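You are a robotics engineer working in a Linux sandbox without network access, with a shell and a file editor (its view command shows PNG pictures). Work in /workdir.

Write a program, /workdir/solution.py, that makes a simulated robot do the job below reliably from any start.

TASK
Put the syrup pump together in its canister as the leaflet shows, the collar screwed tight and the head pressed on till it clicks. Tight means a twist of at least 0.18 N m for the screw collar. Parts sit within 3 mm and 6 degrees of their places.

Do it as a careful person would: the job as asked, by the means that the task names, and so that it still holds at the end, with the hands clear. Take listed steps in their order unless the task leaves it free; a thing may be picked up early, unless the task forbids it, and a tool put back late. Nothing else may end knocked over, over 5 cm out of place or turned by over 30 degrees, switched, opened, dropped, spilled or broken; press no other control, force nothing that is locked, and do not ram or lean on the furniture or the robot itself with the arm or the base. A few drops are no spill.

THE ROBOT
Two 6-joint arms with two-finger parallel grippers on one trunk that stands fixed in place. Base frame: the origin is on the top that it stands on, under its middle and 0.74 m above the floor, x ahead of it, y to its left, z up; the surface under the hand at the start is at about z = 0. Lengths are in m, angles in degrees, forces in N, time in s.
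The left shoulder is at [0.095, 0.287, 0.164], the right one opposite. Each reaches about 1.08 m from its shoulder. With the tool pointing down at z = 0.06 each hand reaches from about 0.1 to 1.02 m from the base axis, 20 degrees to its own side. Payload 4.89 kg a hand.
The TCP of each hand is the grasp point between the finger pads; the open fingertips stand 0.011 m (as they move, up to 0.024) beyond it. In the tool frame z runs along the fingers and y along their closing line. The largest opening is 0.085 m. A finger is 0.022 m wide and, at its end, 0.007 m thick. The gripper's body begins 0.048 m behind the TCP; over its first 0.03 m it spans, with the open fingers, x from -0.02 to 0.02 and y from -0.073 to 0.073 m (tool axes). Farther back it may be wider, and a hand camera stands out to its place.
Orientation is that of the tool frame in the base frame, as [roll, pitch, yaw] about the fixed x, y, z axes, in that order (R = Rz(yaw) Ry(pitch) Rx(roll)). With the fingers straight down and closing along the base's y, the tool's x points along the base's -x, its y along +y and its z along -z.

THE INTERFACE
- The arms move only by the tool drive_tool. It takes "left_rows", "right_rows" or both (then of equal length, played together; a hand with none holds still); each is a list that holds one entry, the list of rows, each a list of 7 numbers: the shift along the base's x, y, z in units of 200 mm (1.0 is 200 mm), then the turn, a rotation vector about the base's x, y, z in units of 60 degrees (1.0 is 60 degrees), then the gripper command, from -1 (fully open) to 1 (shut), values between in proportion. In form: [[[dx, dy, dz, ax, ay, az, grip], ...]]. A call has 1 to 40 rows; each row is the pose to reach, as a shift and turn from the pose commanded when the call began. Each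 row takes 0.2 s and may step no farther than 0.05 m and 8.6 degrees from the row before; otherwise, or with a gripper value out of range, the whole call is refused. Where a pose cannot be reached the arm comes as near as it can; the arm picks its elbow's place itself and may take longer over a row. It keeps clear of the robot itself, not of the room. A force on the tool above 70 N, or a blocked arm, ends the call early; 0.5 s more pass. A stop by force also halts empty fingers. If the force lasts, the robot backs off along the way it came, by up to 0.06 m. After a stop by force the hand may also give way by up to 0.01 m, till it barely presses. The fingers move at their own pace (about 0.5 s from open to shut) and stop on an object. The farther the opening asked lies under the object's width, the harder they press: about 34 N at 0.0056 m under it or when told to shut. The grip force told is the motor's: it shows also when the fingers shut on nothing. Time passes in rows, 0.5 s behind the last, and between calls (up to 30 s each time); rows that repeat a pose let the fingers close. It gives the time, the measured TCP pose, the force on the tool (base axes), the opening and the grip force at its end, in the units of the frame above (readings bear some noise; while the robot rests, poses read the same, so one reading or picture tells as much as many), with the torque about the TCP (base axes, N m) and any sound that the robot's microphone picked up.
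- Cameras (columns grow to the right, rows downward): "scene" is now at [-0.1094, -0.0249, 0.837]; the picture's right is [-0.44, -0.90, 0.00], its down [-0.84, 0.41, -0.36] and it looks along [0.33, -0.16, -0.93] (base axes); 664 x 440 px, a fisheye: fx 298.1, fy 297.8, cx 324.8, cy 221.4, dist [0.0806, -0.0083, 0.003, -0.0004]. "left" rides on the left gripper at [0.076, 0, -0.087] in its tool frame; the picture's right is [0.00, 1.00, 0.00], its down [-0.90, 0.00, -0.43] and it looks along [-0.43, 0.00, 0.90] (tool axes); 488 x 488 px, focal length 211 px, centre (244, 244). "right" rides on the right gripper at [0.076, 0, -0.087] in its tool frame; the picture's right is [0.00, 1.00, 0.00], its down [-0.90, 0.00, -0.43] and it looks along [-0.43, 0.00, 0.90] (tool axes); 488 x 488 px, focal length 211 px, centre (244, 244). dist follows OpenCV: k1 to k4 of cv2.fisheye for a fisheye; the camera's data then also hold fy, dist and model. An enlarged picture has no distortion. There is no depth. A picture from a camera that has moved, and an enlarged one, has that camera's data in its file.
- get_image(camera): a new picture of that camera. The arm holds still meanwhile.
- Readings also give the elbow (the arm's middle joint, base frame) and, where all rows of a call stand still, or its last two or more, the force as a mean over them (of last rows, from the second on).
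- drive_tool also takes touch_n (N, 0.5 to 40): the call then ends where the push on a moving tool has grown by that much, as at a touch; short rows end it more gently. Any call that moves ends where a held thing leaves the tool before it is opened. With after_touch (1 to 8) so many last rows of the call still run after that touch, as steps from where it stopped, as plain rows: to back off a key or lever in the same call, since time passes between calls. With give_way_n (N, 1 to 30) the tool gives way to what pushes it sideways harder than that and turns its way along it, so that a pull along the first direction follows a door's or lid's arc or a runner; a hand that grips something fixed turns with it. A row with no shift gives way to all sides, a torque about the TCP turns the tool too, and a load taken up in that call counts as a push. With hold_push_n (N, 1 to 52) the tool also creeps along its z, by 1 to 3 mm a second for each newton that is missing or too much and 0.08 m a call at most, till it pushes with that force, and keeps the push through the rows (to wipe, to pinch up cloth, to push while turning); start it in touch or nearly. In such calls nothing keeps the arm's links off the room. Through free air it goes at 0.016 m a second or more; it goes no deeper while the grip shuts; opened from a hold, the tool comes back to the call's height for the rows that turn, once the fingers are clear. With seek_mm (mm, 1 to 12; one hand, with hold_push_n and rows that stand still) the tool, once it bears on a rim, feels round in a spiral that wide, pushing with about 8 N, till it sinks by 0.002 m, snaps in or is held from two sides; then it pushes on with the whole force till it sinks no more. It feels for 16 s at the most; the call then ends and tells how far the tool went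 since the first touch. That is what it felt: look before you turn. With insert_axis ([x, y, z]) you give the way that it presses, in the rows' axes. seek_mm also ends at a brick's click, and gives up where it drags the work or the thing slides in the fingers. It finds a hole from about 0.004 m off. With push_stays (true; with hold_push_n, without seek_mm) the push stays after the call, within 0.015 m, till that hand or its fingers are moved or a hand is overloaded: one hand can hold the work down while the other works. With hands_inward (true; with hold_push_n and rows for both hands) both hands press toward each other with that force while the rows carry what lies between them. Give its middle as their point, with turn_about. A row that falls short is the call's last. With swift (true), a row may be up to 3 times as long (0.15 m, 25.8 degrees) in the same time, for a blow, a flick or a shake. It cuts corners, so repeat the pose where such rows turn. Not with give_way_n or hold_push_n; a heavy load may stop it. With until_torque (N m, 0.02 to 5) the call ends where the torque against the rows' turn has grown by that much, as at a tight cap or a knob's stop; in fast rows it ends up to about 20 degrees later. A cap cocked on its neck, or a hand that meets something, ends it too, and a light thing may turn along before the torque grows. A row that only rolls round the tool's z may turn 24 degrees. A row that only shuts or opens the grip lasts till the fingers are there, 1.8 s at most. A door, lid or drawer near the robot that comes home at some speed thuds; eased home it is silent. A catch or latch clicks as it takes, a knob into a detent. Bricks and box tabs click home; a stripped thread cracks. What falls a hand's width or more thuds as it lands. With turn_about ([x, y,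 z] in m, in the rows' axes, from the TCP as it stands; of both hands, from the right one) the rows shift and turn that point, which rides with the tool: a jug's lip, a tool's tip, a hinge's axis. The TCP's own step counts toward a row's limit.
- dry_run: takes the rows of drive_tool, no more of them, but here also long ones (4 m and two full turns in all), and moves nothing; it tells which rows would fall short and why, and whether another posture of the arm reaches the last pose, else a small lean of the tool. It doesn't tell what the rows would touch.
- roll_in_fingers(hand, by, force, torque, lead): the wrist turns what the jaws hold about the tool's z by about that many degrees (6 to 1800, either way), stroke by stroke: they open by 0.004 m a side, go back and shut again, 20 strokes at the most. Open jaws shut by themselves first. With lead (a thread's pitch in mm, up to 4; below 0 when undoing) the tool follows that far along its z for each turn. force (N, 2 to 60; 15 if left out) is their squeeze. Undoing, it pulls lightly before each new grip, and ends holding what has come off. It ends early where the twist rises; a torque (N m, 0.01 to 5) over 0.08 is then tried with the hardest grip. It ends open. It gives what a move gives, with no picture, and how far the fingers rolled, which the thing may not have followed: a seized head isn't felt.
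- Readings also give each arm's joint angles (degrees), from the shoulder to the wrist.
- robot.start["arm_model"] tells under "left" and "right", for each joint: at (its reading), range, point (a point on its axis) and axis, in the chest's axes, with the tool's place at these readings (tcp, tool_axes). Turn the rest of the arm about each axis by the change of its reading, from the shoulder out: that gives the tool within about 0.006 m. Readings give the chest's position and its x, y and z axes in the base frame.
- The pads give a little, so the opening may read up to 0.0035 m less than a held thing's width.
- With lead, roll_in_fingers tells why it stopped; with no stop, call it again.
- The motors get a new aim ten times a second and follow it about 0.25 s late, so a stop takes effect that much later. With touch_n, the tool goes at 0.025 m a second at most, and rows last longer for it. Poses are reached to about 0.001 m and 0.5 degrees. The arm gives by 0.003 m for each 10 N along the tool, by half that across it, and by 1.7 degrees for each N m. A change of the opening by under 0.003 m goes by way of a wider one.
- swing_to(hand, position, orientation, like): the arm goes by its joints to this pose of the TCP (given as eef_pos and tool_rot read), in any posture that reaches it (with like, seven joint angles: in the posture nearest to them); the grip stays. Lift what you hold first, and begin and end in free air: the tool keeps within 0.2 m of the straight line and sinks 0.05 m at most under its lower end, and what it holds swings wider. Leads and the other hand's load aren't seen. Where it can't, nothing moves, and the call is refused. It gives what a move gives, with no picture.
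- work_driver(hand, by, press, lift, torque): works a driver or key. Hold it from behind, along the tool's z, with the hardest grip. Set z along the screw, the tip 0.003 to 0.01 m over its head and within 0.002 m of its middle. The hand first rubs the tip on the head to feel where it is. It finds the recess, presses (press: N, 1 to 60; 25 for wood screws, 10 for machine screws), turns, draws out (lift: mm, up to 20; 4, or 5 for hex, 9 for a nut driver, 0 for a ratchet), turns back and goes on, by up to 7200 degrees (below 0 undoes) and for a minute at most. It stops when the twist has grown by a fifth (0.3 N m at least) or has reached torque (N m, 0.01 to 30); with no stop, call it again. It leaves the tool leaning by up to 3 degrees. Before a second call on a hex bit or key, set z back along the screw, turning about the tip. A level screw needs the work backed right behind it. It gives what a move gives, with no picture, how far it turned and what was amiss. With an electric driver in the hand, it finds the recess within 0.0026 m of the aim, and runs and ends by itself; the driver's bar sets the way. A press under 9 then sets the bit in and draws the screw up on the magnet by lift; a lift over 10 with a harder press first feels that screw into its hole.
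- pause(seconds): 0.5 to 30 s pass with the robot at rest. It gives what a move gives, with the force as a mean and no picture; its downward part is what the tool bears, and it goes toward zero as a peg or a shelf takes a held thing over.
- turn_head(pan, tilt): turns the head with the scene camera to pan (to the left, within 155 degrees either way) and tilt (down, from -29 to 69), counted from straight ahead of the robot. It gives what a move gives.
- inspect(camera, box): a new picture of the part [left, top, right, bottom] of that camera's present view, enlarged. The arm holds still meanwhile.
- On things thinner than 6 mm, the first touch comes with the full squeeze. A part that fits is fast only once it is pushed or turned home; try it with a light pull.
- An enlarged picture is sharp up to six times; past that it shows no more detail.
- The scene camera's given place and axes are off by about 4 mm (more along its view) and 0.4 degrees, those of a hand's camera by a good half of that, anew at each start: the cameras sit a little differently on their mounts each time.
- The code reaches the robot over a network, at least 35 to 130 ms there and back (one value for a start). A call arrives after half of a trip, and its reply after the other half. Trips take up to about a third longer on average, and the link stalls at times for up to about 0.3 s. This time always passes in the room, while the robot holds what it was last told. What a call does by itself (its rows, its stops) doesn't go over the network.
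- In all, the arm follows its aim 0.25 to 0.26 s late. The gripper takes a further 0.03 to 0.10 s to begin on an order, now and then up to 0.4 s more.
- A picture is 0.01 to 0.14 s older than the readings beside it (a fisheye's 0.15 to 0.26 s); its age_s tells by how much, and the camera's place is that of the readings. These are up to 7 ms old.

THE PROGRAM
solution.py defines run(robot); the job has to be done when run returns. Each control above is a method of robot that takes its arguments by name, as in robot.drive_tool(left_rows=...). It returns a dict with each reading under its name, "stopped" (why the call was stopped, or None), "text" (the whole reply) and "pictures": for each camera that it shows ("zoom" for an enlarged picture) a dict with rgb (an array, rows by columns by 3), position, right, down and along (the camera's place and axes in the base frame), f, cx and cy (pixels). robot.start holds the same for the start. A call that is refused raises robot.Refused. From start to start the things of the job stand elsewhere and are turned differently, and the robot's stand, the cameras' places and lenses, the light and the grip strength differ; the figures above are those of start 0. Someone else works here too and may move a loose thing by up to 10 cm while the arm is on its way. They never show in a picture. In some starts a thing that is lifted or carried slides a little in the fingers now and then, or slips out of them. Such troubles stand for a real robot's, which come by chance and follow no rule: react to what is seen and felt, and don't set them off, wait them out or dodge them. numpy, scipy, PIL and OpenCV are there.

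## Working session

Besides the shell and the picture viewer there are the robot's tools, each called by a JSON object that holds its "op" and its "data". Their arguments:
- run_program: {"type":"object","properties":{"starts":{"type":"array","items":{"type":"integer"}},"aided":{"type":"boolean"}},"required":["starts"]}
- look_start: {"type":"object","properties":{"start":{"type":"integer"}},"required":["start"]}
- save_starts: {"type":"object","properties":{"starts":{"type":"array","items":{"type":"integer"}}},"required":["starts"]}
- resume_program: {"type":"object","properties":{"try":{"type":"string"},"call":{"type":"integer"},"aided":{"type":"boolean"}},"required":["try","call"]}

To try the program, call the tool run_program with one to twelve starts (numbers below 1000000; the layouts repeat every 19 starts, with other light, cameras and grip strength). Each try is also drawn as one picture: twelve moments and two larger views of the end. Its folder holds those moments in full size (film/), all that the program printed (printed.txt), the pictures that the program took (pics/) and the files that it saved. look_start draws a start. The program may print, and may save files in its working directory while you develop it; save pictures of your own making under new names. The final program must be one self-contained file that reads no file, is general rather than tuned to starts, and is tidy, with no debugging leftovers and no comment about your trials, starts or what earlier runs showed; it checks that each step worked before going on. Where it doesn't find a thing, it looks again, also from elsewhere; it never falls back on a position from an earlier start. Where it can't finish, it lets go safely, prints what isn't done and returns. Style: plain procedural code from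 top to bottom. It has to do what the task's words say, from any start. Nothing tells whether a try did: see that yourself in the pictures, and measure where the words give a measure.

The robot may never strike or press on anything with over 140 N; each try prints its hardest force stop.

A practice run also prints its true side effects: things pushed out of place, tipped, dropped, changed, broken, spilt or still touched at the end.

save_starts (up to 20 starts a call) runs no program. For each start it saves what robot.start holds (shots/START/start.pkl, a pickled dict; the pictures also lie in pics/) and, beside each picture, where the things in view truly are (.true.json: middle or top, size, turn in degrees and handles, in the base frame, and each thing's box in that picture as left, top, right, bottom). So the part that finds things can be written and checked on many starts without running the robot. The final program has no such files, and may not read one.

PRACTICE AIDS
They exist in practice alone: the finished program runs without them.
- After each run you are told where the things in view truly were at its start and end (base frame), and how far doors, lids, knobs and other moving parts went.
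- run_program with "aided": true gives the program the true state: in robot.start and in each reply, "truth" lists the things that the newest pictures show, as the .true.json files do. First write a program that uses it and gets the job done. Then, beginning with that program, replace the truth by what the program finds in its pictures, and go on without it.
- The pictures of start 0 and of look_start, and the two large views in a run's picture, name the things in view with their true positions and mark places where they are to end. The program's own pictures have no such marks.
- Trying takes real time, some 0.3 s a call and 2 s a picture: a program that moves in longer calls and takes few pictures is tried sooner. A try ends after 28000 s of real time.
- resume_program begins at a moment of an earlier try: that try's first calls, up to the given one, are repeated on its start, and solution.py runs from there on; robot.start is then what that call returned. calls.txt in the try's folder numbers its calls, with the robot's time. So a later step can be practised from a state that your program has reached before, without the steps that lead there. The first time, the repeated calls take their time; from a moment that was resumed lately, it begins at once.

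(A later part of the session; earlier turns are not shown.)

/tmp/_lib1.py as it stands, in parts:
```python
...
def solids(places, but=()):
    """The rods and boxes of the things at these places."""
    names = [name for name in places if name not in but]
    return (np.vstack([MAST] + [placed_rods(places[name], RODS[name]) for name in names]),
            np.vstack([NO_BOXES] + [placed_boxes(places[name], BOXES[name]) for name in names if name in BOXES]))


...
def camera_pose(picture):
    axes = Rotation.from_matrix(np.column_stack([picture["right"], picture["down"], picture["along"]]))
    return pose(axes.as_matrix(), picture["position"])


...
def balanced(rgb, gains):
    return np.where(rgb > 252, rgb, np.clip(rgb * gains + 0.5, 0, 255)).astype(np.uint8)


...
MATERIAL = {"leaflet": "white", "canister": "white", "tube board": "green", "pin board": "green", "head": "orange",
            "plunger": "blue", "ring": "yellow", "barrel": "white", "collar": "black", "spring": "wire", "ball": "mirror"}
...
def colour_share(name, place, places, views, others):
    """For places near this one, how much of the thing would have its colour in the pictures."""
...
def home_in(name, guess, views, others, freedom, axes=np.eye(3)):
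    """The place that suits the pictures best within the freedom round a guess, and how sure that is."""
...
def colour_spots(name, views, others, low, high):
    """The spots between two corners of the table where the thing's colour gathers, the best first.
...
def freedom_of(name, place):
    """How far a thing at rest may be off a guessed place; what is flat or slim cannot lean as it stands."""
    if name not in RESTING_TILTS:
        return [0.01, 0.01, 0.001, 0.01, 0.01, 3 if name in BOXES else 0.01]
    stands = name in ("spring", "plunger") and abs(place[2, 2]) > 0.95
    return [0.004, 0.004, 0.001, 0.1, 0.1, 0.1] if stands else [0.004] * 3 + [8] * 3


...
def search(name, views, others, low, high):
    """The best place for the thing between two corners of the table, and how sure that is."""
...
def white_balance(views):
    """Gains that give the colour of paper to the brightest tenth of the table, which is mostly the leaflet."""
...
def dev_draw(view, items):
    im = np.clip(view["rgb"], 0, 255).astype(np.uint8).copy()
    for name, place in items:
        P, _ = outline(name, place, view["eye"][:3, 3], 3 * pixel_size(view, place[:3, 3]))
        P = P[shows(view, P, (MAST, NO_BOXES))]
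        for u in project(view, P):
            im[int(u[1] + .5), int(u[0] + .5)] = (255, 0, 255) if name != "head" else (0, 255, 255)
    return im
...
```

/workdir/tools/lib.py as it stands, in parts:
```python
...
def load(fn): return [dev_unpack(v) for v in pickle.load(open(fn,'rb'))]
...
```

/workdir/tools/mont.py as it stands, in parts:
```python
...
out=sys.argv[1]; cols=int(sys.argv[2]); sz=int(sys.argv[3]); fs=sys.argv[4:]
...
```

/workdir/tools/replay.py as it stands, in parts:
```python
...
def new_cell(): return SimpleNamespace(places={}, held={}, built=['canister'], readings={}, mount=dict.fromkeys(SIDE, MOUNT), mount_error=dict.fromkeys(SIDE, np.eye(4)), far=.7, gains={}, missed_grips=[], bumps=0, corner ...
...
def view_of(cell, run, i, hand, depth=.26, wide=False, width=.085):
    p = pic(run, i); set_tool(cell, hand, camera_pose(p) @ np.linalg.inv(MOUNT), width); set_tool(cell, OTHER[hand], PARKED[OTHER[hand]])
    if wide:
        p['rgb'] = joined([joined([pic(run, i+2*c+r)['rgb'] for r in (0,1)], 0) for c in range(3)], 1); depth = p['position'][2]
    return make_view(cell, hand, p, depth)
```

{"op": "run_program", "data": {"starts": [150,151,152,153,154,155,156,157,158,166]}}

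```text
start 150: the program ran to its end; ended at 849 s after 418 calls; force stops 0; side effects: none; picture: runs/057_start150/film.png
truly, at the start (base frame, m): syrup canister middle [0.333, -0.05, 0.072], turned -90.0 degrees; pump barrel middle [0.348, 0.069, 0.015], turned 138.0 degrees; steel spring middle [0.444, 0.28, 0.029], turned -38.0 degrees; pump plunger middle [0.233, 0.032, 0.038], turned -130.0 degrees; portion ring middle [0.267, -0.198, 0.007], turned -48.0 degrees; screw collar middle [0.459, -0.141, 0.017], turned -169.0 degrees; pump head middle [0.366, -0.494, 0.023], turned -10.0 degrees; leaflet middle [0.614, -0.035, 0.133], turned -92.0 degrees; parts board middle [0.344, 0.233, 0.042], turned -83.0 degrees
truly, at the end (base frame, m): syrup canister middle [0.332, -0.05, 0.072], turned -94.0 degrees; pump barrel middle [0.332, -0.05, 0.093], turned -51.0 degrees; steel spring middle [0.331, -0.05, 0.113], turned -106.0 degrees; pump plunger middle [0.332, -0.05, 0.172], turned -37.0 degrees; portion ring middle [0.333, -0.05, 0.169], turned -16.0 degrees; screw collar middle [0.332, -0.05, 0.146], turned -5.0 degrees; pump head middle [0.303, -0.048, 0.211], turned -94.0 degrees
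The collar is tightened to 0.43 N m.
The pump is put together; its head sits 0.7 mm and 1.5 degrees off.

start 151: the program ran to its end; ended at 884 s after 421 calls; force stops 0; side effects: none; picture: runs/057_start151/film.png
truly, at the start (base frame, m): syrup canister middle [0.246, -0.057, 0.072], turned 129.0 degrees; pump barrel middle [0.548, 0.341, 0.015], turned 33.0 degrees; steel spring middle [0.442, 0.027, 0.021], turned -47.0 degrees; pump plunger middle [0.458, 0.183, 0.046], turned -77.0 degrees; portion ring middle [0.207, -0.301, 0.015], turned 89.0 degrees; screw collar middle [0.397, -0.105, 0.017], turned 32.0 degrees; pump head middle [0.34, -0.274, 0.023], turned -164.0 degrees; leaflet middle [0.613, -0.018, 0.133], turned -86.0 degrees; parts board middle [0.322, -0.297, 0.017], turned -84.0 degrees; parts board middle [0.36, 0.238, 0.042], turned -91.0 degrees
truly, at the end (base frame, m): syrup canister middle [0.246, -0.057, 0.072], turned 120.0 degrees; pump barrel middle [0.245, -0.057, 0.093], turned -171.0 degrees; steel spring middle [0.246, -0.057, 0.113], turned 122.0 degrees; pump plunger middle [0.246, -0.057, 0.172], turned 44.0 degrees; portion ring middle [0.245, -0.057, 0.169], turned -108.0 degrees; screw collar middle [0.246, -0.057, 0.146], turned 100.0 degrees; pump head middle [0.27, -0.042, 0.212], turned 121.0 degrees
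The collar is tightened to 0.49 N m.
The pump is put together; its head sits 0.6 mm and 0.6 degrees off.

start 152: the program ran to its end; ended at 836 s after 393 calls; force stops 0; side effects: none; picture: runs/057_start152/film.png
truly, at the start (base frame, m): syrup canister middle [0.372, 0.05, 0.072], turned -165.0 degrees; pump barrel middle [0.374, 0.18, 0.015], turned 80.0 degrees; steel spring middle [0.131, 0.205, 0.021], turned 9.0 degrees; pump plunger middle [0.462, 0.159, 0.009], turned -178.0 degrees; portion ring middle [0.431, -0.07, 0.007], turned 164.0 degrees; screw collar middle [0.247, -0.198, 0.025], turned 158.0 degrees; pump head middle [0.223, -0.104, 0.015], turned -99.0 degrees; leaflet middle [0.592, 0.103, 0.133], turned -91.0 degrees; parts board middle [0.358, 0.32, 0.042], turned -90.0 degrees; parts board middle [0.308, -0.259, 0.017], turned -102.0 degrees
truly, at the end (base frame, m): syrup canister middle [0.372, 0.05, 0.072], turned -165.0 degrees; pump barrel middle [0.372, 0.05, 0.093], turned -38.0 degrees; pump plunger middle [0.372, 0.05, 0.172], turned -45.0 degrees; portion ring middle [0.372, 0.05, 0.169], turned -179.0 degrees; screw collar middle [0.372, 0.05, 0.146], turned -87.0 degrees; pump head middle [0.365, 0.078, 0.212], turned -165.0 degrees
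The collar is tightened to 0.43 N m.
The pump is put together; its head sits 0.6 mm and 0.6 degrees off.

start 153: the program ran to its end; ended at 936 s after 448 calls; force stops 0; side effects: none; picture: runs/057_start153/film.png
truly, at the start (base frame, m): syrup canister middle [0.334, -0.099, 0.072], turned 54.0 degrees; pump barrel middle [0.46, 0.18, 0.023], turned 77.0 degrees; valve ball middle [0.315, 0.137, 0.027], turned -91.0 degrees; steel spring middle [0.364, 0.305, 0.029], turned -89.0 degrees; pump plunger middle [0.181, 0.226, 0.009], turned 179.0 degrees; portion ring middle [0.323, -0.512, 0.015], turned 68.0 degrees; screw collar middle [0.241, -0.343, 0.025], turned 53.0 degrees; pump head middle [0.362, -0.399, 0.023], turned -76.0 degrees; leaflet middle [0.614, -0.107, 0.133], turned -91.0 degrees; parts board middle [0.32, -0.413, 0.017], turned -113.0 degrees; parts board middle [0.356, 0.196, 0.042], turned -91.0 degrees
truly, at the end (base frame, m): syrup canister middle [0.334, -0.098, 0.072], turned 44.0 degrees; pump barrel middle [0.334, -0.099, 0.093], turned -72.0 degrees; valve ball middle [0.334, -0.098, 0.085], turned -102.0 degrees; steel spring middle [0.334, -0.099, 0.113], turned -1.0 degrees; pump plunger middle [0.334, -0.099, 0.172], turned -62.0 degrees; portion ring middle [0.334, -0.099, 0.169], turned -66.0 degrees; screw collar middle [0.334, -0.098, 0.146], turned -1.0 degrees; pump head middle [0.354, -0.119, 0.212], turned 45.0 degrees; parts board middle [0.32, -0.413, 0.017], turned -113.0 degrees
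The collar is tightened to 0.60 N m.
The pump is put together; its head sits 0.4 mm and 1.3 degrees off.

start 154: the program ran to its end; ended at 951 s after 418 calls; force stops 0; side effects: none; picture: runs/057_start154/film.png
truly, at the start (base frame, m): syrup canister middle [0.281, -0.087, 0.072], turned -22.0 degrees; pump barrel middle [0.45, 0.341, 0.022], turned -120.0 degrees; steel spring middle [0.268, 0.328, 0.029], turned 83.0 degrees; pump plunger middle [0.214, 0.081, 0.038], turned 150.0 degrees; portion ring middle [0.152, -0.215, 0.007], turned -15.0 degrees; screw collar middle [0.432, -0.217, 0.025], turned -5.0 degrees; pump head middle [0.343, -0.427, 0.023], turned 84.0 degrees; leaflet middle [0.617, -0.061, 0.133], turned -92.0 degrees; parts board middle [0.358, -0.32, 0.017], turned -90.0 degrees; parts board middle [0.345, 0.253, 0.042], turned -102.0 degrees
truly, at the end (base frame, m): syrup canister middle [0.281, -0.087, 0.072], turned -30.0 degrees; pump barrel middle [0.28, -0.086, 0.093], turned -149.0 degrees; pump plunger middle [0.281, -0.086, 0.172], turned 64.0 degrees; portion ring middle [0.281, -0.086, 0.169], turned 2.0 degrees; screw collar middle [0.281, -0.087, 0.146], turned -100.0 degrees; pump head middle [0.266, -0.111, 0.212], turned -31.0 degrees
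The collar is tightened to 0.65 N m.
The pump is put together; its head sits 0.6 mm and 0.9 degrees off.

start 155: the program ran to its end; ended at 996 s after 478 calls; force stops 0; side effects: none; picture: runs/057_start155/film.png
truly, at the start (base frame, m): syrup canister middle [0.4, 0.022, 0.072], turned -3.0 degrees; pump barrel middle [0.419, 0.232, 0.022], turned 86.0 degrees; steel spring middle [0.226, 0.091, 0.021], turned 146.0 degrees; pump plunger middle [0.276, 0.071, 0.038], turned -94.0 degrees; portion ring middle [0.246, -0.051, 0.007], turned -113.0 degrees; screw collar middle [0.235, -0.28, 0.025], turned -60.0 degrees; pump head middle [0.461, -0.311, 0.018], turned 60.0 degrees; leaflet middle [0.602, 0.103, 0.133], turned -93.0 degrees; parts board middle [0.341, 0.334, 0.042], turned -94.0 degrees; parts board middle [0.307, -0.271, 0.017], turned -77.0 degrees
truly, at the end (base frame, m): syrup canister middle [0.4, 0.022, 0.072], turned -3.0 degrees; pump barrel middle [0.4, 0.022, 0.093], turned 105.0 degrees; pump plunger middle [0.4, 0.022, 0.172], turned -15.0 degrees; portion ring middle [0.4, 0.022, 0.169], turned -100.0 degrees; screw collar middle [0.4, 0.022, 0.146], turned 119.0 degrees; pump head middle [0.398, -0.007, 0.212], turned -4.0 degrees
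Trouble: the collar did not come tight.
The collar is tightened to 0.56 N m.
The pump is put together; its head sits 0.1 mm and 1.0 degrees off.

start 156: the program ran to its end; ended at 924 s after 455 calls; force stops 0; side effects: none; picture: runs/057_start156/film.png
truly, at the start (base frame, m): syrup canister middle [0.387, -0.069, 0.072], turned -32.0 degrees; pump barrel middle [0.275, 0.141, 0.017], turned 37.0 degrees; steel spring middle [0.406, 0.313, 0.029], turned 172.0 degrees; pump plunger middle [0.47, 0.076, 0.038], turned -149.0 degrees; portion ring middle [0.387, -0.195, 0.007], turned 125.0 degrees; screw collar middle [0.339, -0.29, 0.025], turned -73.0 degrees; pump head middle [0.411, -0.428, 0.023], turned -20.0 degrees; leaflet middle [0.613, -0.056, 0.133], turned -93.0 degrees; parts board middle [0.313, 0.265, 0.042], turned -106.0 degrees; parts board middle [0.339, -0.335, 0.017], turned -92.0 degrees
truly, at the end (base frame, m): syrup canister middle [0.386, -0.069, 0.072], turned -33.0 degrees; pump barrel middle [0.387, -0.069, 0.093], turned -16.0 degrees; steel spring middle [0.386, -0.069, 0.113], turned -68.0 degrees; pump plunger middle [0.387, -0.069, 0.172], turned -163.0 degrees; portion ring middle [0.387, -0.069, 0.169], turned 128.0 degrees; screw collar middle [0.386, -0.069, 0.146], turned -6.0 degrees; pump head middle [0.371, -0.094, 0.212], turned -33.0 degrees
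The collar is tightened to 0.38 N m.
Trouble: the ring is not where it was.
The pump is put together; its head sits 0.4 mm and 1.0 degrees off.

start 157: the program ran to its end; ended at 875 s after 428 calls; force stops 0; side effects: none; picture: runs/057_start157/film.png
truly, at the start (base frame, m): syrup canister middle [0.394, 0.07, 0.072], turned -7.0 degrees; pump barrel middle [0.192, 0.233, 0.017], turned 136.0 degrees; steel spring middle [0.366, 0.244, 0.029], turned 82.0 degrees; pump plunger middle [0.287, 0.271, 0.046], turned 172.0 degrees; portion ring middle [0.406, -0.127, 0.015], turned 127.0 degrees; screw collar middle [0.444, -0.278, 0.025], turned 87.0 degrees; pump head middle [0.284, -0.201, 0.023], turned 120.0 degrees; leaflet middle [0.601, 0.112, 0.133], turned -94.0 degrees; parts board middle [0.338, -0.193, 0.017], turned -87.0 degrees; parts board middle [0.31, 0.343, 0.042], turned -106.0 degrees
truly, at the end (base frame, m): syrup canister middle [0.394, 0.07, 0.072], turned -7.0 degrees; steel spring middle [0.395, 0.07, 0.113], turned 104.0 degrees; pump plunger middle [0.394, 0.07, 0.172], turned -143.0 degrees; portion ring middle [0.394, 0.07, 0.169], turned 22.0 degrees; screw collar middle [0.394, 0.07, 0.146], turned -74.0 degrees; pump head middle [0.39, 0.041, 0.212], turned -7.0 degrees
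The collar is tightened to 0.37 N m.
The pump is put together; its head sits 0.6 mm and 1.1 degrees off.

start 158: the program ran to its end; ended at 942 s after 432 calls; force stops 0; side effects: none; picture: runs/057_start158/film.png
truly, at the start (base frame, m): syrup canister middle [0.316, 0.016, 0.072], turned -126.0 degrees; pump barrel middle [0.264, 0.177, 0.015], turned 172.0 degrees; steel spring middle [0.367, 0.362, 0.029], turned 33.0 degrees; pump plunger middle [0.426, 0.416, 0.046], turned -135.0 degrees; portion ring middle [0.449, -0.232, 0.015], turned 136.0 degrees; screw collar middle [0.406, -0.327, 0.025], turned -170.0 degrees; pump head middle [0.217, -0.217, 0.023], turned -98.0 degrees; leaflet middle [0.608, 0.019, 0.133], turned -92.0 degrees; parts board middle [0.328, 0.369, 0.042], turned -94.0 degrees; parts board middle [0.343, -0.235, 0.017], turned -78.0 degrees
truly, at the end (base frame, m): syrup canister middle [0.316, 0.016, 0.072], turned -133.0 degrees; steel spring middle [0.316, 0.017, 0.113], turned 172.0 degrees; pump plunger middle [0.316, 0.017, 0.172], turned -95.0 degrees; portion ring middle [0.316, 0.017, 0.169], turned 32.0 degrees; screw collar middle [0.316, 0.016, 0.146], turned 27.0 degrees; pump head middle [0.295, 0.036, 0.212], turned -133.0 degrees
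The collar is tightened to 0.51 N m.
The pump is put together; its head sits 0.7 mm and 1.3 degrees off.

start 166: the program ran to its end; ended at 948 s after 466 calls; force stops 0; side effects: none; picture: runs/057_start166/film.png
truly, at the start (base frame, m): syrup canister middle [0.374, -0.066, 0.072], turned 128.0 degrees; pump barrel middle [0.318, 0.275, 0.023], turned -127.0 degrees; valve ball middle [0.281, 0.202, 0.027], turned -86.0 degrees; steel spring middle [0.208, 0.163, 0.029], turned -59.0 degrees; pump plunger middle [0.23, 0.091, 0.038], turned -82.0 degrees; portion ring middle [0.359, -0.194, 0.007], turned 22.0 degrees; screw collar middle [0.305, -0.29, 0.025], turned 44.0 degrees; pump head middle [0.216, -0.227, 0.015], turned 129.0 degrees; leaflet middle [0.625, -0.062, 0.133], turned -87.0 degrees; parts board middle [0.317, 0.264, 0.042], turned -86.0 degrees; parts board middle [0.302, -0.351, 0.017], turned -107.0 degrees
truly, at the end (base frame, m): syrup canister middle [0.374, -0.066, 0.072], turned 128.0 degrees; pump barrel middle [0.374, -0.065, 0.093], turned -89.0 degrees; valve ball middle [0.374, -0.065, 0.085], turned -139.0 degrees; pump plunger middle [0.374, -0.066, 0.172], turned -106.0 degrees; portion ring middle [0.374, -0.066, 0.169], turned -98.0 degrees; screw collar middle [0.374, -0.066, 0.146], turned 146.0 degrees; pump head middle [0.397, -0.048, 0.212], turned 129.0 degrees
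Trouble: the plunger slipped out of the fingers.
The collar is tightened to 0.37 N m.
The pump is put together; its head sits 0.4 mm and 3.2 degrees off.
```

```bash
cd /workdir; grep -n -A9 roll_in runs/057_start155/calls.txt | tr '\n' ';'; echo; grep -B1 -h roll_in runs/057_start15[0-4]/calls.txt | tr '\n' ';'
```

```text
301:301 632.6 s roll_in_fingers;302:302 655.0 s roll_in_fingers;303-303 656.6 s drive_tool;304-304 657.8 s drive_tool;305-305 659.1 s drive_tool;306-306 660.3 s drive_tool;307-307 661.5 s drive_tool;308-308 662.7 s drive_tool;309-309 664.0 s drive_tool;310-310 665.0 s drive_tool;311-311 667.0 s drive_tool;--;357:357 739.3 s roll_in_fingers;358-358 740.8 s drive_tool;359-359 742.0 s drive_tool;360-360 743.2 s drive_tool;361-361 744.2 s drive_tool;362-362 746.3 s drive_tool;363-363 749.4 s drive_tool;364-364 749.5 s inspect;365-365 753.9 s drive_tool;366-366 757.1 s drive_tool;
289 515.7 s drive_tool;290 585.5 s roll_in_fingers;291 599.2 s roll_in_fingers;--;309 575.6 s drive_tool;310 649.9 s roll_in_fingers;--;283 520.2 s drive_tool;284 588.8 s roll_in_fingers;285 599.5 s roll_in_fingers;--;331 606.1 s drive_tool;332 679.8 s roll_in_fingers;--;281 579.5 s drive_tool;282 649.7 s roll_in_fingers;283 672.4 s roll_in_fingers;
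```

View /workdir/runs/057_start155/film.png

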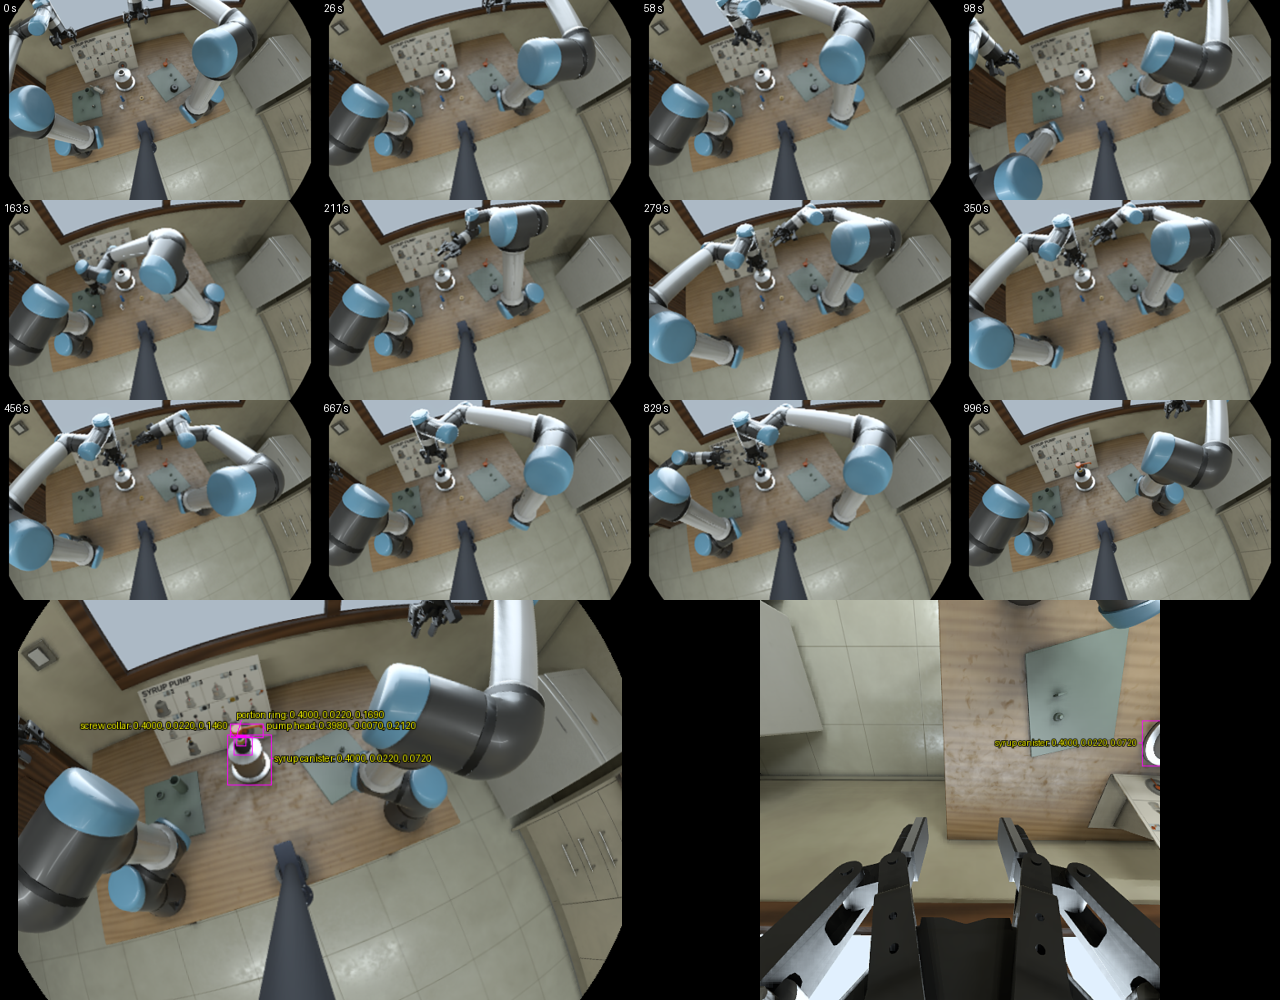

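{"op": "run_program", "data": {"starts": [159,160,161,163,164,165,167,168,181,200]}}

```text
start 159: the program ran to its end; ended at 1971 s after 1193 calls; force stops 0; side effects: none; picture: runs/058_start159/film.png
truly, at the start (base frame, m): syrup canister middle [0.19, -0.062, 0.072], turned 171.0 degrees; pump barrel middle [0.207, 0.278, 0.023], turned -72.0 degrees; steel spring middle [0.398, 0.253, 0.029], turned 105.0 degrees; pump plunger middle [0.384, 0.191, 0.046], turned -129.0 degrees; portion ring middle [0.316, 0.018, 0.007], turned 7.0 degrees; screw collar middle [0.379, -0.172, 0.017], turned -119.0 degrees; pump head middle [0.333, -0.442, 0.023], turned 115.0 degrees; leaflet middle [0.568, -0.067, 0.133], turned -90.0 degrees; parts board middle [0.301, 0.186, 0.042], turned -89.0 degrees; parts board middle [0.262, -0.364, 0.017], turned -100.0 degrees
truly, at the end (base frame, m): syrup canister middle [0.19, -0.062, 0.072], turned 169.0 degrees; steel spring middle [0.19, -0.062, 0.113], turned -161.0 degrees; pump plunger middle [0.189, -0.062, 0.172], turned -154.0 degrees; portion ring middle [0.19, -0.062, 0.169], turned 10.0 degrees; screw collar middle [0.19, -0.062, 0.146], turned 90.0 degrees; pump head middle [0.194, -0.033, 0.212], turned 170.0 degrees
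Trouble: the barrel is not where it was.
Trouble: the barrel is not where it was.
Trouble: the barrel is not where it was.
Trouble: the barrel is not where it was.
Trouble: the barrel is not where it was.
Trouble: the fingers missed the barrel.
Trouble: the barrel is not where it was.
Trouble: the barrel is not where it was.
Trouble: the spring slipped out of the fingers.
Trouble: there is no room to grip the spring.
Trouble: there is no room to grip the spring.
Trouble: there is no room to grip the spring.
Trouble: there is no room to grip the spring.
The collar is tightened to 0.36 N m.
Trouble: the ring slipped out of the fingers.
The pump is put together; its head sits 0.2 mm and 0.9 degrees off.

start 160: the program ran to its end; ended at 1081 s after 547 calls; force stops 0; side effects: none; picture: runs/058_start160/film.png
truly, at the start (base frame, m): syrup canister middle [0.344, 0.003, 0.072], turned -106.0 degrees; pump barrel middle [0.322, 0.213, 0.022], turned 94.0 degrees; steel spring middle [0.194, 0.227, 0.029], turned -86.0 degrees; pump plunger middle [0.244, 0.328, 0.046], turned -33.0 degrees; portion ring middle [0.217, -0.231, 0.015], turned 118.0 degrees; screw collar middle [0.199, -0.372, 0.025], turned 49.0 degrees; pump head middle [0.399, -0.355, 0.023], turned 161.0 degrees; leaflet middle [0.562, 0.036, 0.133], turned -88.0 degrees; parts board middle [0.304, 0.307, 0.042], turned -86.0 degrees
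truly, at the end (base frame, m): syrup canister middle [0.344, 0.003, 0.072], turned -106.0 degrees; pump barrel middle [0.344, 0.003, 0.093], turned -102.0 degrees; pump plunger middle [0.344, 0.003, 0.172], turned -23.0 degrees; portion ring middle [0.344, 0.004, 0.169], turned -59.0 degrees; screw collar middle [0.344, 0.003, 0.146], turned 21.0 degrees; pump head middle [0.316, 0.012, 0.212], turned -107.0 degrees
The collar is tightened to 0.51 N m.
Trouble: the ring slipped out of the fingers.
Trouble: the head is not where it was.
The pump is put together; its head sits 0.3 mm and 1.3 degrees off.

start 161: the program ran to its end; ended at 959 s after 463 calls; force stops 0; side effects: none; picture: runs/058_start161/film.png
truly, at the start (base frame, m): syrup canister middle [0.378, -0.051, 0.072], turned 135.0 degrees; pump barrel middle [0.249, 0.262, 0.023], turned 5.0 degrees; steel spring middle [0.237, 0.032, 0.021], turned -63.0 degrees; pump plunger middle [0.333, 0.188, 0.046], turned -164.0 degrees; portion ring middle [0.432, -0.414, 0.015], turned -126.0 degrees; screw collar middle [0.339, -0.219, 0.017], turned 124.0 degrees; pump head middle [0.388, -0.534, 0.018], turned -6.0 degrees; leaflet middle [0.631, -0.131, 0.133], turned -89.0 degrees; parts board middle [0.356, 0.208, 0.042], turned -88.0 degrees; parts board middle [0.341, -0.411, 0.017], turned -75.0 degrees
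truly, at the end (base frame, m): syrup canister middle [0.378, -0.051, 0.072], turned 135.0 degrees; pump plunger middle [0.378, -0.051, 0.172], turned -11.0 degrees; portion ring middle [0.378, -0.052, 0.169], turned 177.0 degrees; screw collar middle [0.378, -0.051, 0.146], turned 172.0 degrees; pump head middle [0.398, -0.031, 0.212], turned 135.0 degrees; parts board middle [0.341, -0.411, 0.017], turned -75.0 degrees
Trouble: the collar is not where it was.
The collar is tightened to 0.56 N m.
The pump is put together; its head sits 0.6 mm and 0.9 degrees off.

start 163: the program ran to its end; ended at 1128 s after 574 calls; force stops 0; side effects: none; picture: runs/058_start163/film.png
truly, at the start (base frame, m): syrup canister middle [0.313, -0.03, 0.072], turned 46.0 degrees; pump barrel middle [0.364, 0.18, 0.023], turned -170.0 degrees; valve ball middle [0.309, 0.135, 0.027], turned -91.0 degrees; steel spring middle [0.409, 0.3, 0.029], turned 89.0 degrees; pump plunger middle [0.174, 0.219, 0.009], turned -91.0 degrees; portion ring middle [0.263, -0.213, 0.015], turned -98.0 degrees; screw collar middle [0.376, -0.227, 0.025], turned -115.0 degrees; pump head middle [0.286, -0.346, 0.023], turned 174.0 degrees; leaflet middle [0.609, -0.012, 0.133], turned -92.0 degrees; parts board middle [0.35, 0.195, 0.042], turned -91.0 degrees; parts board middle [0.352, -0.295, 0.017], turned -88.0 degrees
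truly, at the end (base frame, m): syrup canister middle [0.313, -0.03, 0.072], turned 46.0 degrees; pump barrel middle [0.313, -0.03, 0.093], turned -35.0 degrees; valve ball middle [0.314, -0.031, 0.085], turned -98.0 degrees; steel spring middle [0.314, -0.03, 0.113], turned -166.0 degrees; pump plunger middle [0.313, -0.03, 0.172], turned 146.0 degrees; portion ring middle [0.313, -0.03, 0.169], turned -88.0 degrees; screw collar middle [0.313, -0.03, 0.146], turned 25.0 degrees; pump head middle [0.335, -0.05, 0.212], turned 47.0 degrees
Trouble: the spring slipped out of the fingers.
The collar is tightened to 0.39 N m.
Trouble: the ring is not where it was.
Trouble: the head slipped out of the fingers.
The pump is put together; its head sits 0.8 mm and 1.3 degrees off.

start 164: the program ran to its end; ended at 856 s after 408 calls; force stops 0; side effects: none; picture: runs/058_start164/film.png
truly, at the start (base frame, m): syrup canister middle [0.296, -0.026, 0.072], turned 111.0 degrees; pump barrel middle [0.217, 0.155, 0.023], turned 62.0 degrees; steel spring middle [0.428, 0.245, 0.029], turned -47.0 degrees; pump plunger middle [0.422, 0.305, 0.046], turned 170.0 degrees; portion ring middle [0.376, -0.251, 0.015], turned -3.0 degrees; screw collar middle [0.2, -0.277, 0.021], turned -63.0 degrees; pump head middle [0.266, -0.203, 0.017], turned -163.0 degrees; leaflet middle [0.607, -0.059, 0.133], turned -87.0 degrees; parts board middle [0.348, -0.34, 0.017], turned -82.0 degrees
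truly, at the end (base frame, m): syrup canister middle [0.295, -0.026, 0.072], turned 106.0 degrees; pump plunger middle [0.295, -0.027, 0.172], turned -165.0 degrees; portion ring middle [0.295, -0.026, 0.169], turned -16.0 degrees; screw collar middle [0.295, -0.026, 0.146], turned -12.0 degrees; pump head middle [0.323, -0.019, 0.212], turned 106.0 degrees
The collar is tightened to 0.41 N m.
The pump is put together; its head sits 0.5 mm and 1.4 degrees off.

start 165: the program ran to its end; ended at 870 s after 422 calls; force stops 0; side effects: none; picture: runs/058_start165/film.png
truly, at the start (base frame, m): syrup canister middle [0.347, -0.041, 0.072], turned 15.0 degrees; pump barrel middle [0.452, 0.269, 0.022], turned 178.0 degrees; valve ball middle [0.326, 0.225, 0.027], turned -90.0 degrees; steel spring middle [0.41, 0.372, 0.029], turned -155.0 degrees; pump plunger middle [0.279, 0.125, 0.038], turned -166.0 degrees; portion ring middle [0.379, -0.367, 0.015], turned -117.0 degrees; screw collar middle [0.297, -0.196, 0.025], turned 104.0 degrees; pump head middle [0.231, -0.341, 0.023], turned -64.0 degrees; leaflet middle [0.607, -0.018, 0.133], turned -92.0 degrees; parts board middle [0.366, 0.285, 0.042], turned -90.0 degrees; parts board middle [0.338, -0.278, 0.017], turned -87.0 degrees
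truly, at the end (base frame, m): syrup canister middle [0.347, -0.042, 0.072], turned 14.0 degrees; pump barrel middle [0.347, -0.042, 0.093], turned -33.0 degrees; valve ball middle [0.346, -0.041, 0.085], turned -76.0 degrees; steel spring middle [0.347, -0.041, 0.113], turned -84.0 degrees; pump plunger middle [0.346, -0.041, 0.172], turned -54.0 degrees; portion ring middle [0.346, -0.042, 0.169], turned -116.0 degrees; screw collar middle [0.347, -0.042, 0.146], turned -72.0 degrees; pump head middle [0.353, -0.07, 0.212], turned 14.0 degrees
The collar is tightened to 0.45 N m.
The pump is put together; its head sits 0.9 mm and 1.4 degrees off.

start 167: the program ran to its end; ended at 1071 s after 534 calls; force stops 0; side effects: none; picture: runs/058_start167/film.png
truly, at the start (base frame, m): syrup canister middle [0.294, -0.075, 0.072], turned -174.0 degrees; pump barrel middle [0.233, 0.302, 0.022], turned -13.0 degrees; steel spring middle [0.301, 0.335, 0.029], turned 28.0 degrees; pump plunger middle [0.227, 0.212, 0.046], turned -61.0 degrees; portion ring middle [0.307, 0.056, 0.007], turned -28.0 degrees; screw collar middle [0.431, -0.342, 0.022], turned 3.0 degrees; pump head middle [0.168, -0.327, 0.013], turned -1.0 degrees; leaflet middle [0.602, -0.026, 0.133], turned -95.0 degrees; parts board middle [0.299, -0.329, 0.017], turned -93.0 degrees; parts board middle [0.326, 0.239, 0.042], turned -103.0 degrees
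truly, at the end (base frame, m): syrup canister middle [0.294, -0.075, 0.072], turned -174.0 degrees; pump plunger middle [0.294, -0.075, 0.172], turned 15.0 degrees; portion ring middle [0.294, -0.075, 0.169], turned -12.0 degrees; screw collar middle [0.294, -0.075, 0.146], turned -157.0 degrees; pump head middle [0.291, -0.046, 0.212], turned -174.0 degrees
Trouble: the collar did not come tight.
The collar is tightened to 0.38 N m.
Trouble: the ring is not where it was.
The pump is put together; its head sits 0.2 mm and 0.9 degrees off.

start 168: the program ran to its end; ended at 850 s after 412 calls; force stops 0; side effects: none; picture: runs/058_start168/film.png
truly, at the start (base frame, m): syrup canister middle [0.388, -0.126, 0.072], turned 42.0 degrees; pump barrel middle [0.397, 0.237, 0.022], turned -170.0 degrees; steel spring middle [0.261, -0.046, 0.021], turned 57.0 degrees; pump plunger middle [0.331, 0.101, 0.046], turned 25.0 degrees; portion ring middle [0.482, -0.311, 0.007], turned -4.0 degrees; screw collar middle [0.223, -0.289, 0.017], turned 168.0 degrees; pump head middle [0.2, -0.527, 0.023], turned -85.0 degrees; leaflet middle [0.618, -0.16, 0.133], turned -92.0 degrees; parts board middle [0.322, 0.148, 0.042], turned -79.0 degrees; parts board middle [0.304, -0.469, 0.017], turned -102.0 degrees
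truly, at the end (base frame, m): syrup canister middle [0.388, -0.126, 0.072], turned 42.0 degrees; pump barrel middle [0.389, -0.126, 0.093], turned -59.0 degrees; pump plunger middle [0.388, -0.126, 0.172], turned 137.0 degrees; portion ring middle [0.389, -0.126, 0.169], turned -5.0 degrees; screw collar middle [0.388, -0.126, 0.146], turned -22.0 degrees; pump head middle [0.408, -0.148, 0.212], turned 42.0 degrees; parts board middle [0.304, -0.469, 0.017], turned -102.0 degrees
The collar is tightened to 0.37 N m.
The pump is put together; its head sits 0.4 mm and 0.5 degrees off.

start 181: the program ran to its end; ended at 948 s after 434 calls; force stops 0; side effects: none; picture: runs/058_start181/film.png
truly, at the start (base frame, m): syrup canister middle [0.279, -0.047, 0.072], turned 102.0 degrees; pump barrel middle [0.358, -0.179, 0.015], turned 31.0 degrees; steel spring middle [0.147, 0.128, 0.029], turned 136.0 degrees; pump plunger middle [0.345, 0.334, 0.046], turned 85.0 degrees; portion ring middle [0.394, -0.041, 0.007], turned 89.0 degrees; pump head middle [0.202, -0.188, 0.015], turned 88.0 degrees; leaflet middle [0.556, -0.15, 0.133], turned -93.0 degrees; parts board middle [0.248, 0.218, 0.042], turned -80.0 degrees; parts board middle [0.305, -0.378, 0.017], turned -91.0 degrees
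truly, at the end (base frame, m): syrup canister middle [0.279, -0.048, 0.072], turned 100.0 degrees; pump barrel middle [0.279, -0.047, 0.093], turned 113.0 degrees; pump plunger middle [0.279, -0.047, 0.172], turned 118.0 degrees; portion ring middle [0.279, -0.047, 0.169], turned -1.0 degrees; screw collar middle [0.279, -0.048, 0.146], turned -83.0 degrees; pump head middle [0.307, -0.042, 0.212], turned 100.0 degrees
The collar is tightened to 0.49 N m.
The pump is put together; its head sits 0.5 mm and 1.0 degrees off.

start 200: the program ran to its end; ended at 933 s after 447 calls; force stops 0; side effects: none; picture: runs/058_start200/film.png
truly, at the start (base frame, m): syrup canister middle [0.279, -0.047, 0.072], turned 102.0 degrees; pump barrel middle [0.358, -0.179, 0.015], turned 31.0 degrees; steel spring middle [0.147, 0.128, 0.029], turned 136.0 degrees; pump plunger middle [0.345, 0.334, 0.046], turned 85.0 degrees; portion ring middle [0.394, -0.041, 0.007], turned 89.0 degrees; pump head middle [0.202, -0.188, 0.015], turned 88.0 degrees; leaflet middle [0.556, -0.15, 0.133], turned -93.0 degrees
truly, at the end (base frame, m): syrup canister middle [0.279, -0.047, 0.072], turned 102.0 degrees; pump barrel middle [0.279, -0.047, 0.093], turned 141.0 degrees; pump plunger middle [0.279, -0.047, 0.172], turned 18.0 degrees; portion ring middle [0.279, -0.047, 0.169], turned -4.0 degrees; screw collar middle [0.279, -0.047, 0.146], turned -75.0 degrees; pump head middle [0.307, -0.041, 0.212], turned 103.0 degrees
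The collar is tightened to 0.37 N m.
The pump is put together; its head sits 0.5 mm and 0.3 degrees off.
```

```bash
cd /workdir; cat > /tmp/d4.py <<'E'
import sys; sys.path.insert(0,'/workdir/tools')
exec(open('/workdir/tools/replay.py').read())
run='058_start159'
ids=sorted(int(os.path.basename(f).split('_')[0]) for f in glob.glob(f'/workdir/runs/{run}/pics/*_zoom.json')); print(len(ids))
last=None; out=[]
for i in ids:
    p=json.load(open(f'/workdir/runs/{run}/pics/{i:03d}_zoom.json')); E=camera_pose(p)
    if last is not None and np.allclose(E,last,atol=.002): out[-1]+='+'; continue
    last=E; d=E[:3,:3]@[(244-p['cx'])/p['f'],(244-p['cy'])/p['f'],1]; q=E[:3,3]+d*(.02-E[2,3])/d[2]
    out.append(f"{i}:({q[0]*100:.0f},{q[1]*100:.0f})")
print(' '.join(o if '++' not in o else o.split(':')[0]+'W' for o in out))
E
python3 /tmp/d4.py; cat tools/mont.py
```

```text
663
7W 15W 24W 32W 40:(15,-3) 42:(14,-7) 45:(19,-7) 47:(23,-4) 52:(20,-6) 56:(17,-10) 59:(21,-10) 63:(19,-7) 67:(14,-6) 69:(18,-6) 72W 79W 88W 96W 105:(8,59) 107:(8,59) 114W 121W 130W 137W 146:(19,56) 148:(19,56) 153W 161W 169W 176W 185:(24,56) 187:(24,56)+ 192:(15,62) 197W 205W 213W 220W 230W 237W 247W 254W 262:(49,-24) 264:(50,-25) 269W 277W 285W 292W 302W 309W 319W 326W 335:(10,56) 337:(9,57) 341W 348W 357W 364W 374W 381W 390W 397W 406:(26,61) 408:(26,61)+ 412:(20,57) 428W 435W 443W 450W 460W 467W 476W 483W 492:(13,61) 494:(12,62)+ 498:(7,63) 503W 510W 519W 526W 529:(65,-36) 530:(32,-6)+ 534:(23,55) 536:(24,56) 540W 548W 556W 563W 572W 579W 589W 596W 604:(22,28) 606:(21,28)+ 611:(22,28) 626:(126,56) 627:(17,-2) 628:(-18,-29) 629:(12,6) 630:(181,93) 631:(-0,36) 650:(10,-10) 653:(24,-10)+ 657:(27,13) 659:(26,13)+ 664:(26,12) 677:(20,-7) 678:(14,-6) 679:(23,-11) 680:(2,-6) 697:(19,-6)+ 700:(40,25) 702:(40,25)+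 706:(40,26) 720W 727W 735W 742W 749:(19,-6)+ 752:(29,-4) 754:(30,-4)+ 761W 768W 776W 783W 790:(19,-6)+ 793:(29,-4) 795:(30,-4)+ 802W 809W 817W 824W 831:(19,-6)+ 834:(29,-4) 836:(30,-4)+ 843W 850W 858W 865W 872:(19,-6)+ 875:(29,-4) 877:(30,-4)+ 884W 891W 899W 906W 913:(19,-6)+ 916:(29,-4) 918:(30,-4)+ 922:(29,-4) 938:(17,-10) 939:(64,-83) 940:(11,-20) 941:(-14,48) 942:(1,-39) 943:(49,-57) 963:(19,-6)+ 968:(38,19) 970:(39,19)+ 974:(38,20) 993:(20,-7) 994:(15,-6) 995:(21,-10) 996:(3,-6) 997:(25,-16) 998:(-29,-5) 1012:(5,-18) 1014:(41,-24)+ 1018:(38,-17) 1020:(38,-17)+ 1025:(38,-17) 1039:(20,-11) 1040:(20,-5) 1041:(26,-39) 1042:(24,1) 1043:(35,-86) 1044:(30,9) 1058:(20,-5) 1075:(31,4) 1078:(4,-0)+ 1082:(35,5) 1084:(34,5)+ 1088:(34,5) 1101W 1108W 1117W 1124W 1131:(5,6) 1133:(16,-24)+ 1136:(20,4) 1138:(21,4)+ 1142:(20,4) 1158:(20,-10) 1159:(20,-6) 1160:(23,-30) 1161:(22,-3) 1162:(27,-47) 1163:(25,-1) 1179:(1,0) 1181:(14,-32)+ 1186:(13,-6) 1188:(18,-12) 1191:(33,-44) 1193:(33,-44)+ 1198:(33,-44) 1207:(15,-7) 1208:(19,-8) 1209:(-4,-14) 1210:(17,-19) 1211:(-26,-12) 1212:(15,-21) 1223:(-11,-10) 1224:(15,-20) 1227:(43,-27) 1228:(15,-21) 1245:(-4,-3) 1248:(36,12)+
import sys
from PIL import Image, ImageDraw
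# usage: mont.py out cols size files...
out=sys.argv[1]; cols=int(sys.argv[2]); sz=int(sys.argv[3]); fs=sys.argv[4:]
ims=[Image.open(f).convert('RGB') for f in fs]
ims=[im.resize((int(im.width*sz/max(im.size)),int(im.height*sz/max(im.size))),Image.LANCZOS) for im in ims]
w=max(i.width for i in ims); h=max(i.height for i in ims)
rows=(len(ims)+cols-1)//cols
M=Image.new('RGB',(w*cols,h*rows))
for i,im in enumerate(ims):
    ImageDraw.Draw(im).text((2,2),'/'.join(fs[i].replace('/pics','').split('/')[-2:]),fill=(255,255,0))
    M.paste(im,((i%cols)*w,(i//cols)*h))
M.save(out)
```

```bash
cd /workdir && cat > /tmp/d5.py <<'E'
import sys; sys.path.insert(0,'/workdir/tools')
exec(open('/workdir/tools/replay.py').read())
run='058_start159'; cell=new_cell(); P=pickle.load(open('/workdir/tools/P7.pkl','rb'))
H=['left','left','right','right']
V=[view_of(cell,run,i,h,wide=True) for i,h in zip([197,205,213,220,230,237,247,254],H*2)]
G={'left':white_balance(V[:2]),'right':white_balance(V[2:4])}
for v in V: v['rgb']=balanced(v['rgb'],G[v['camera']])
others=solids({k:P[k] for k in list(MATERIAL)[:7]})
for W in (V[:4],V):
    print(np.array(colour_spots('barrel',W,others,[-.02,-.665],[.72,.665]))*100)
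    print(home_in('barrel',P['barrel'],W,others,freedom_of('barrel',P['barrel']))[1], colour_share('barrel',P['barrel'],P['barrel'][None],W,others))
    p,s=search('barrel',W,others,[-.02,-.665],[.72,.665]); print(p[:3,3]*100,s)
ims=[np.hstack([dev_draw(v,[('barrel',p)]),np.dstack([v['white']]*3)]) for v in (V[1],V[2],V[5])]
cv2.imwrite('/tmp/show.png',cv2.resize(np.vstack(ims),None,fx=.42,fy=.42,interpolation=cv2.INTER_AREA)[...,::-1])
E
python3 /tmp/d5.py
```

```text
[[26.2 57.7  1.2]
 [20.9 56.9  1.2]
 [24.7 -8.6  1.2]
 [21.6 25.7  1.2]
 [10.2 57.7  1.2]
 [25.4 -3.3  1.2]]
0.3005247675581844 [0.3]
[19.1 34.2  1.2] 0.30224608688736476
[[ 26.2  66.    1.2]
 [ 26.9  56.9   1.2]
 [ 23.9 -10.1   1.2]
 [ 20.9  56.9   1.2]
 [ 15.5  57.7   1.2]
 [ 10.2  56.9   1.2]]
0.19395644191667513 [0.3]
[26.1 56.3  0.4] 0.18218937683799993
```

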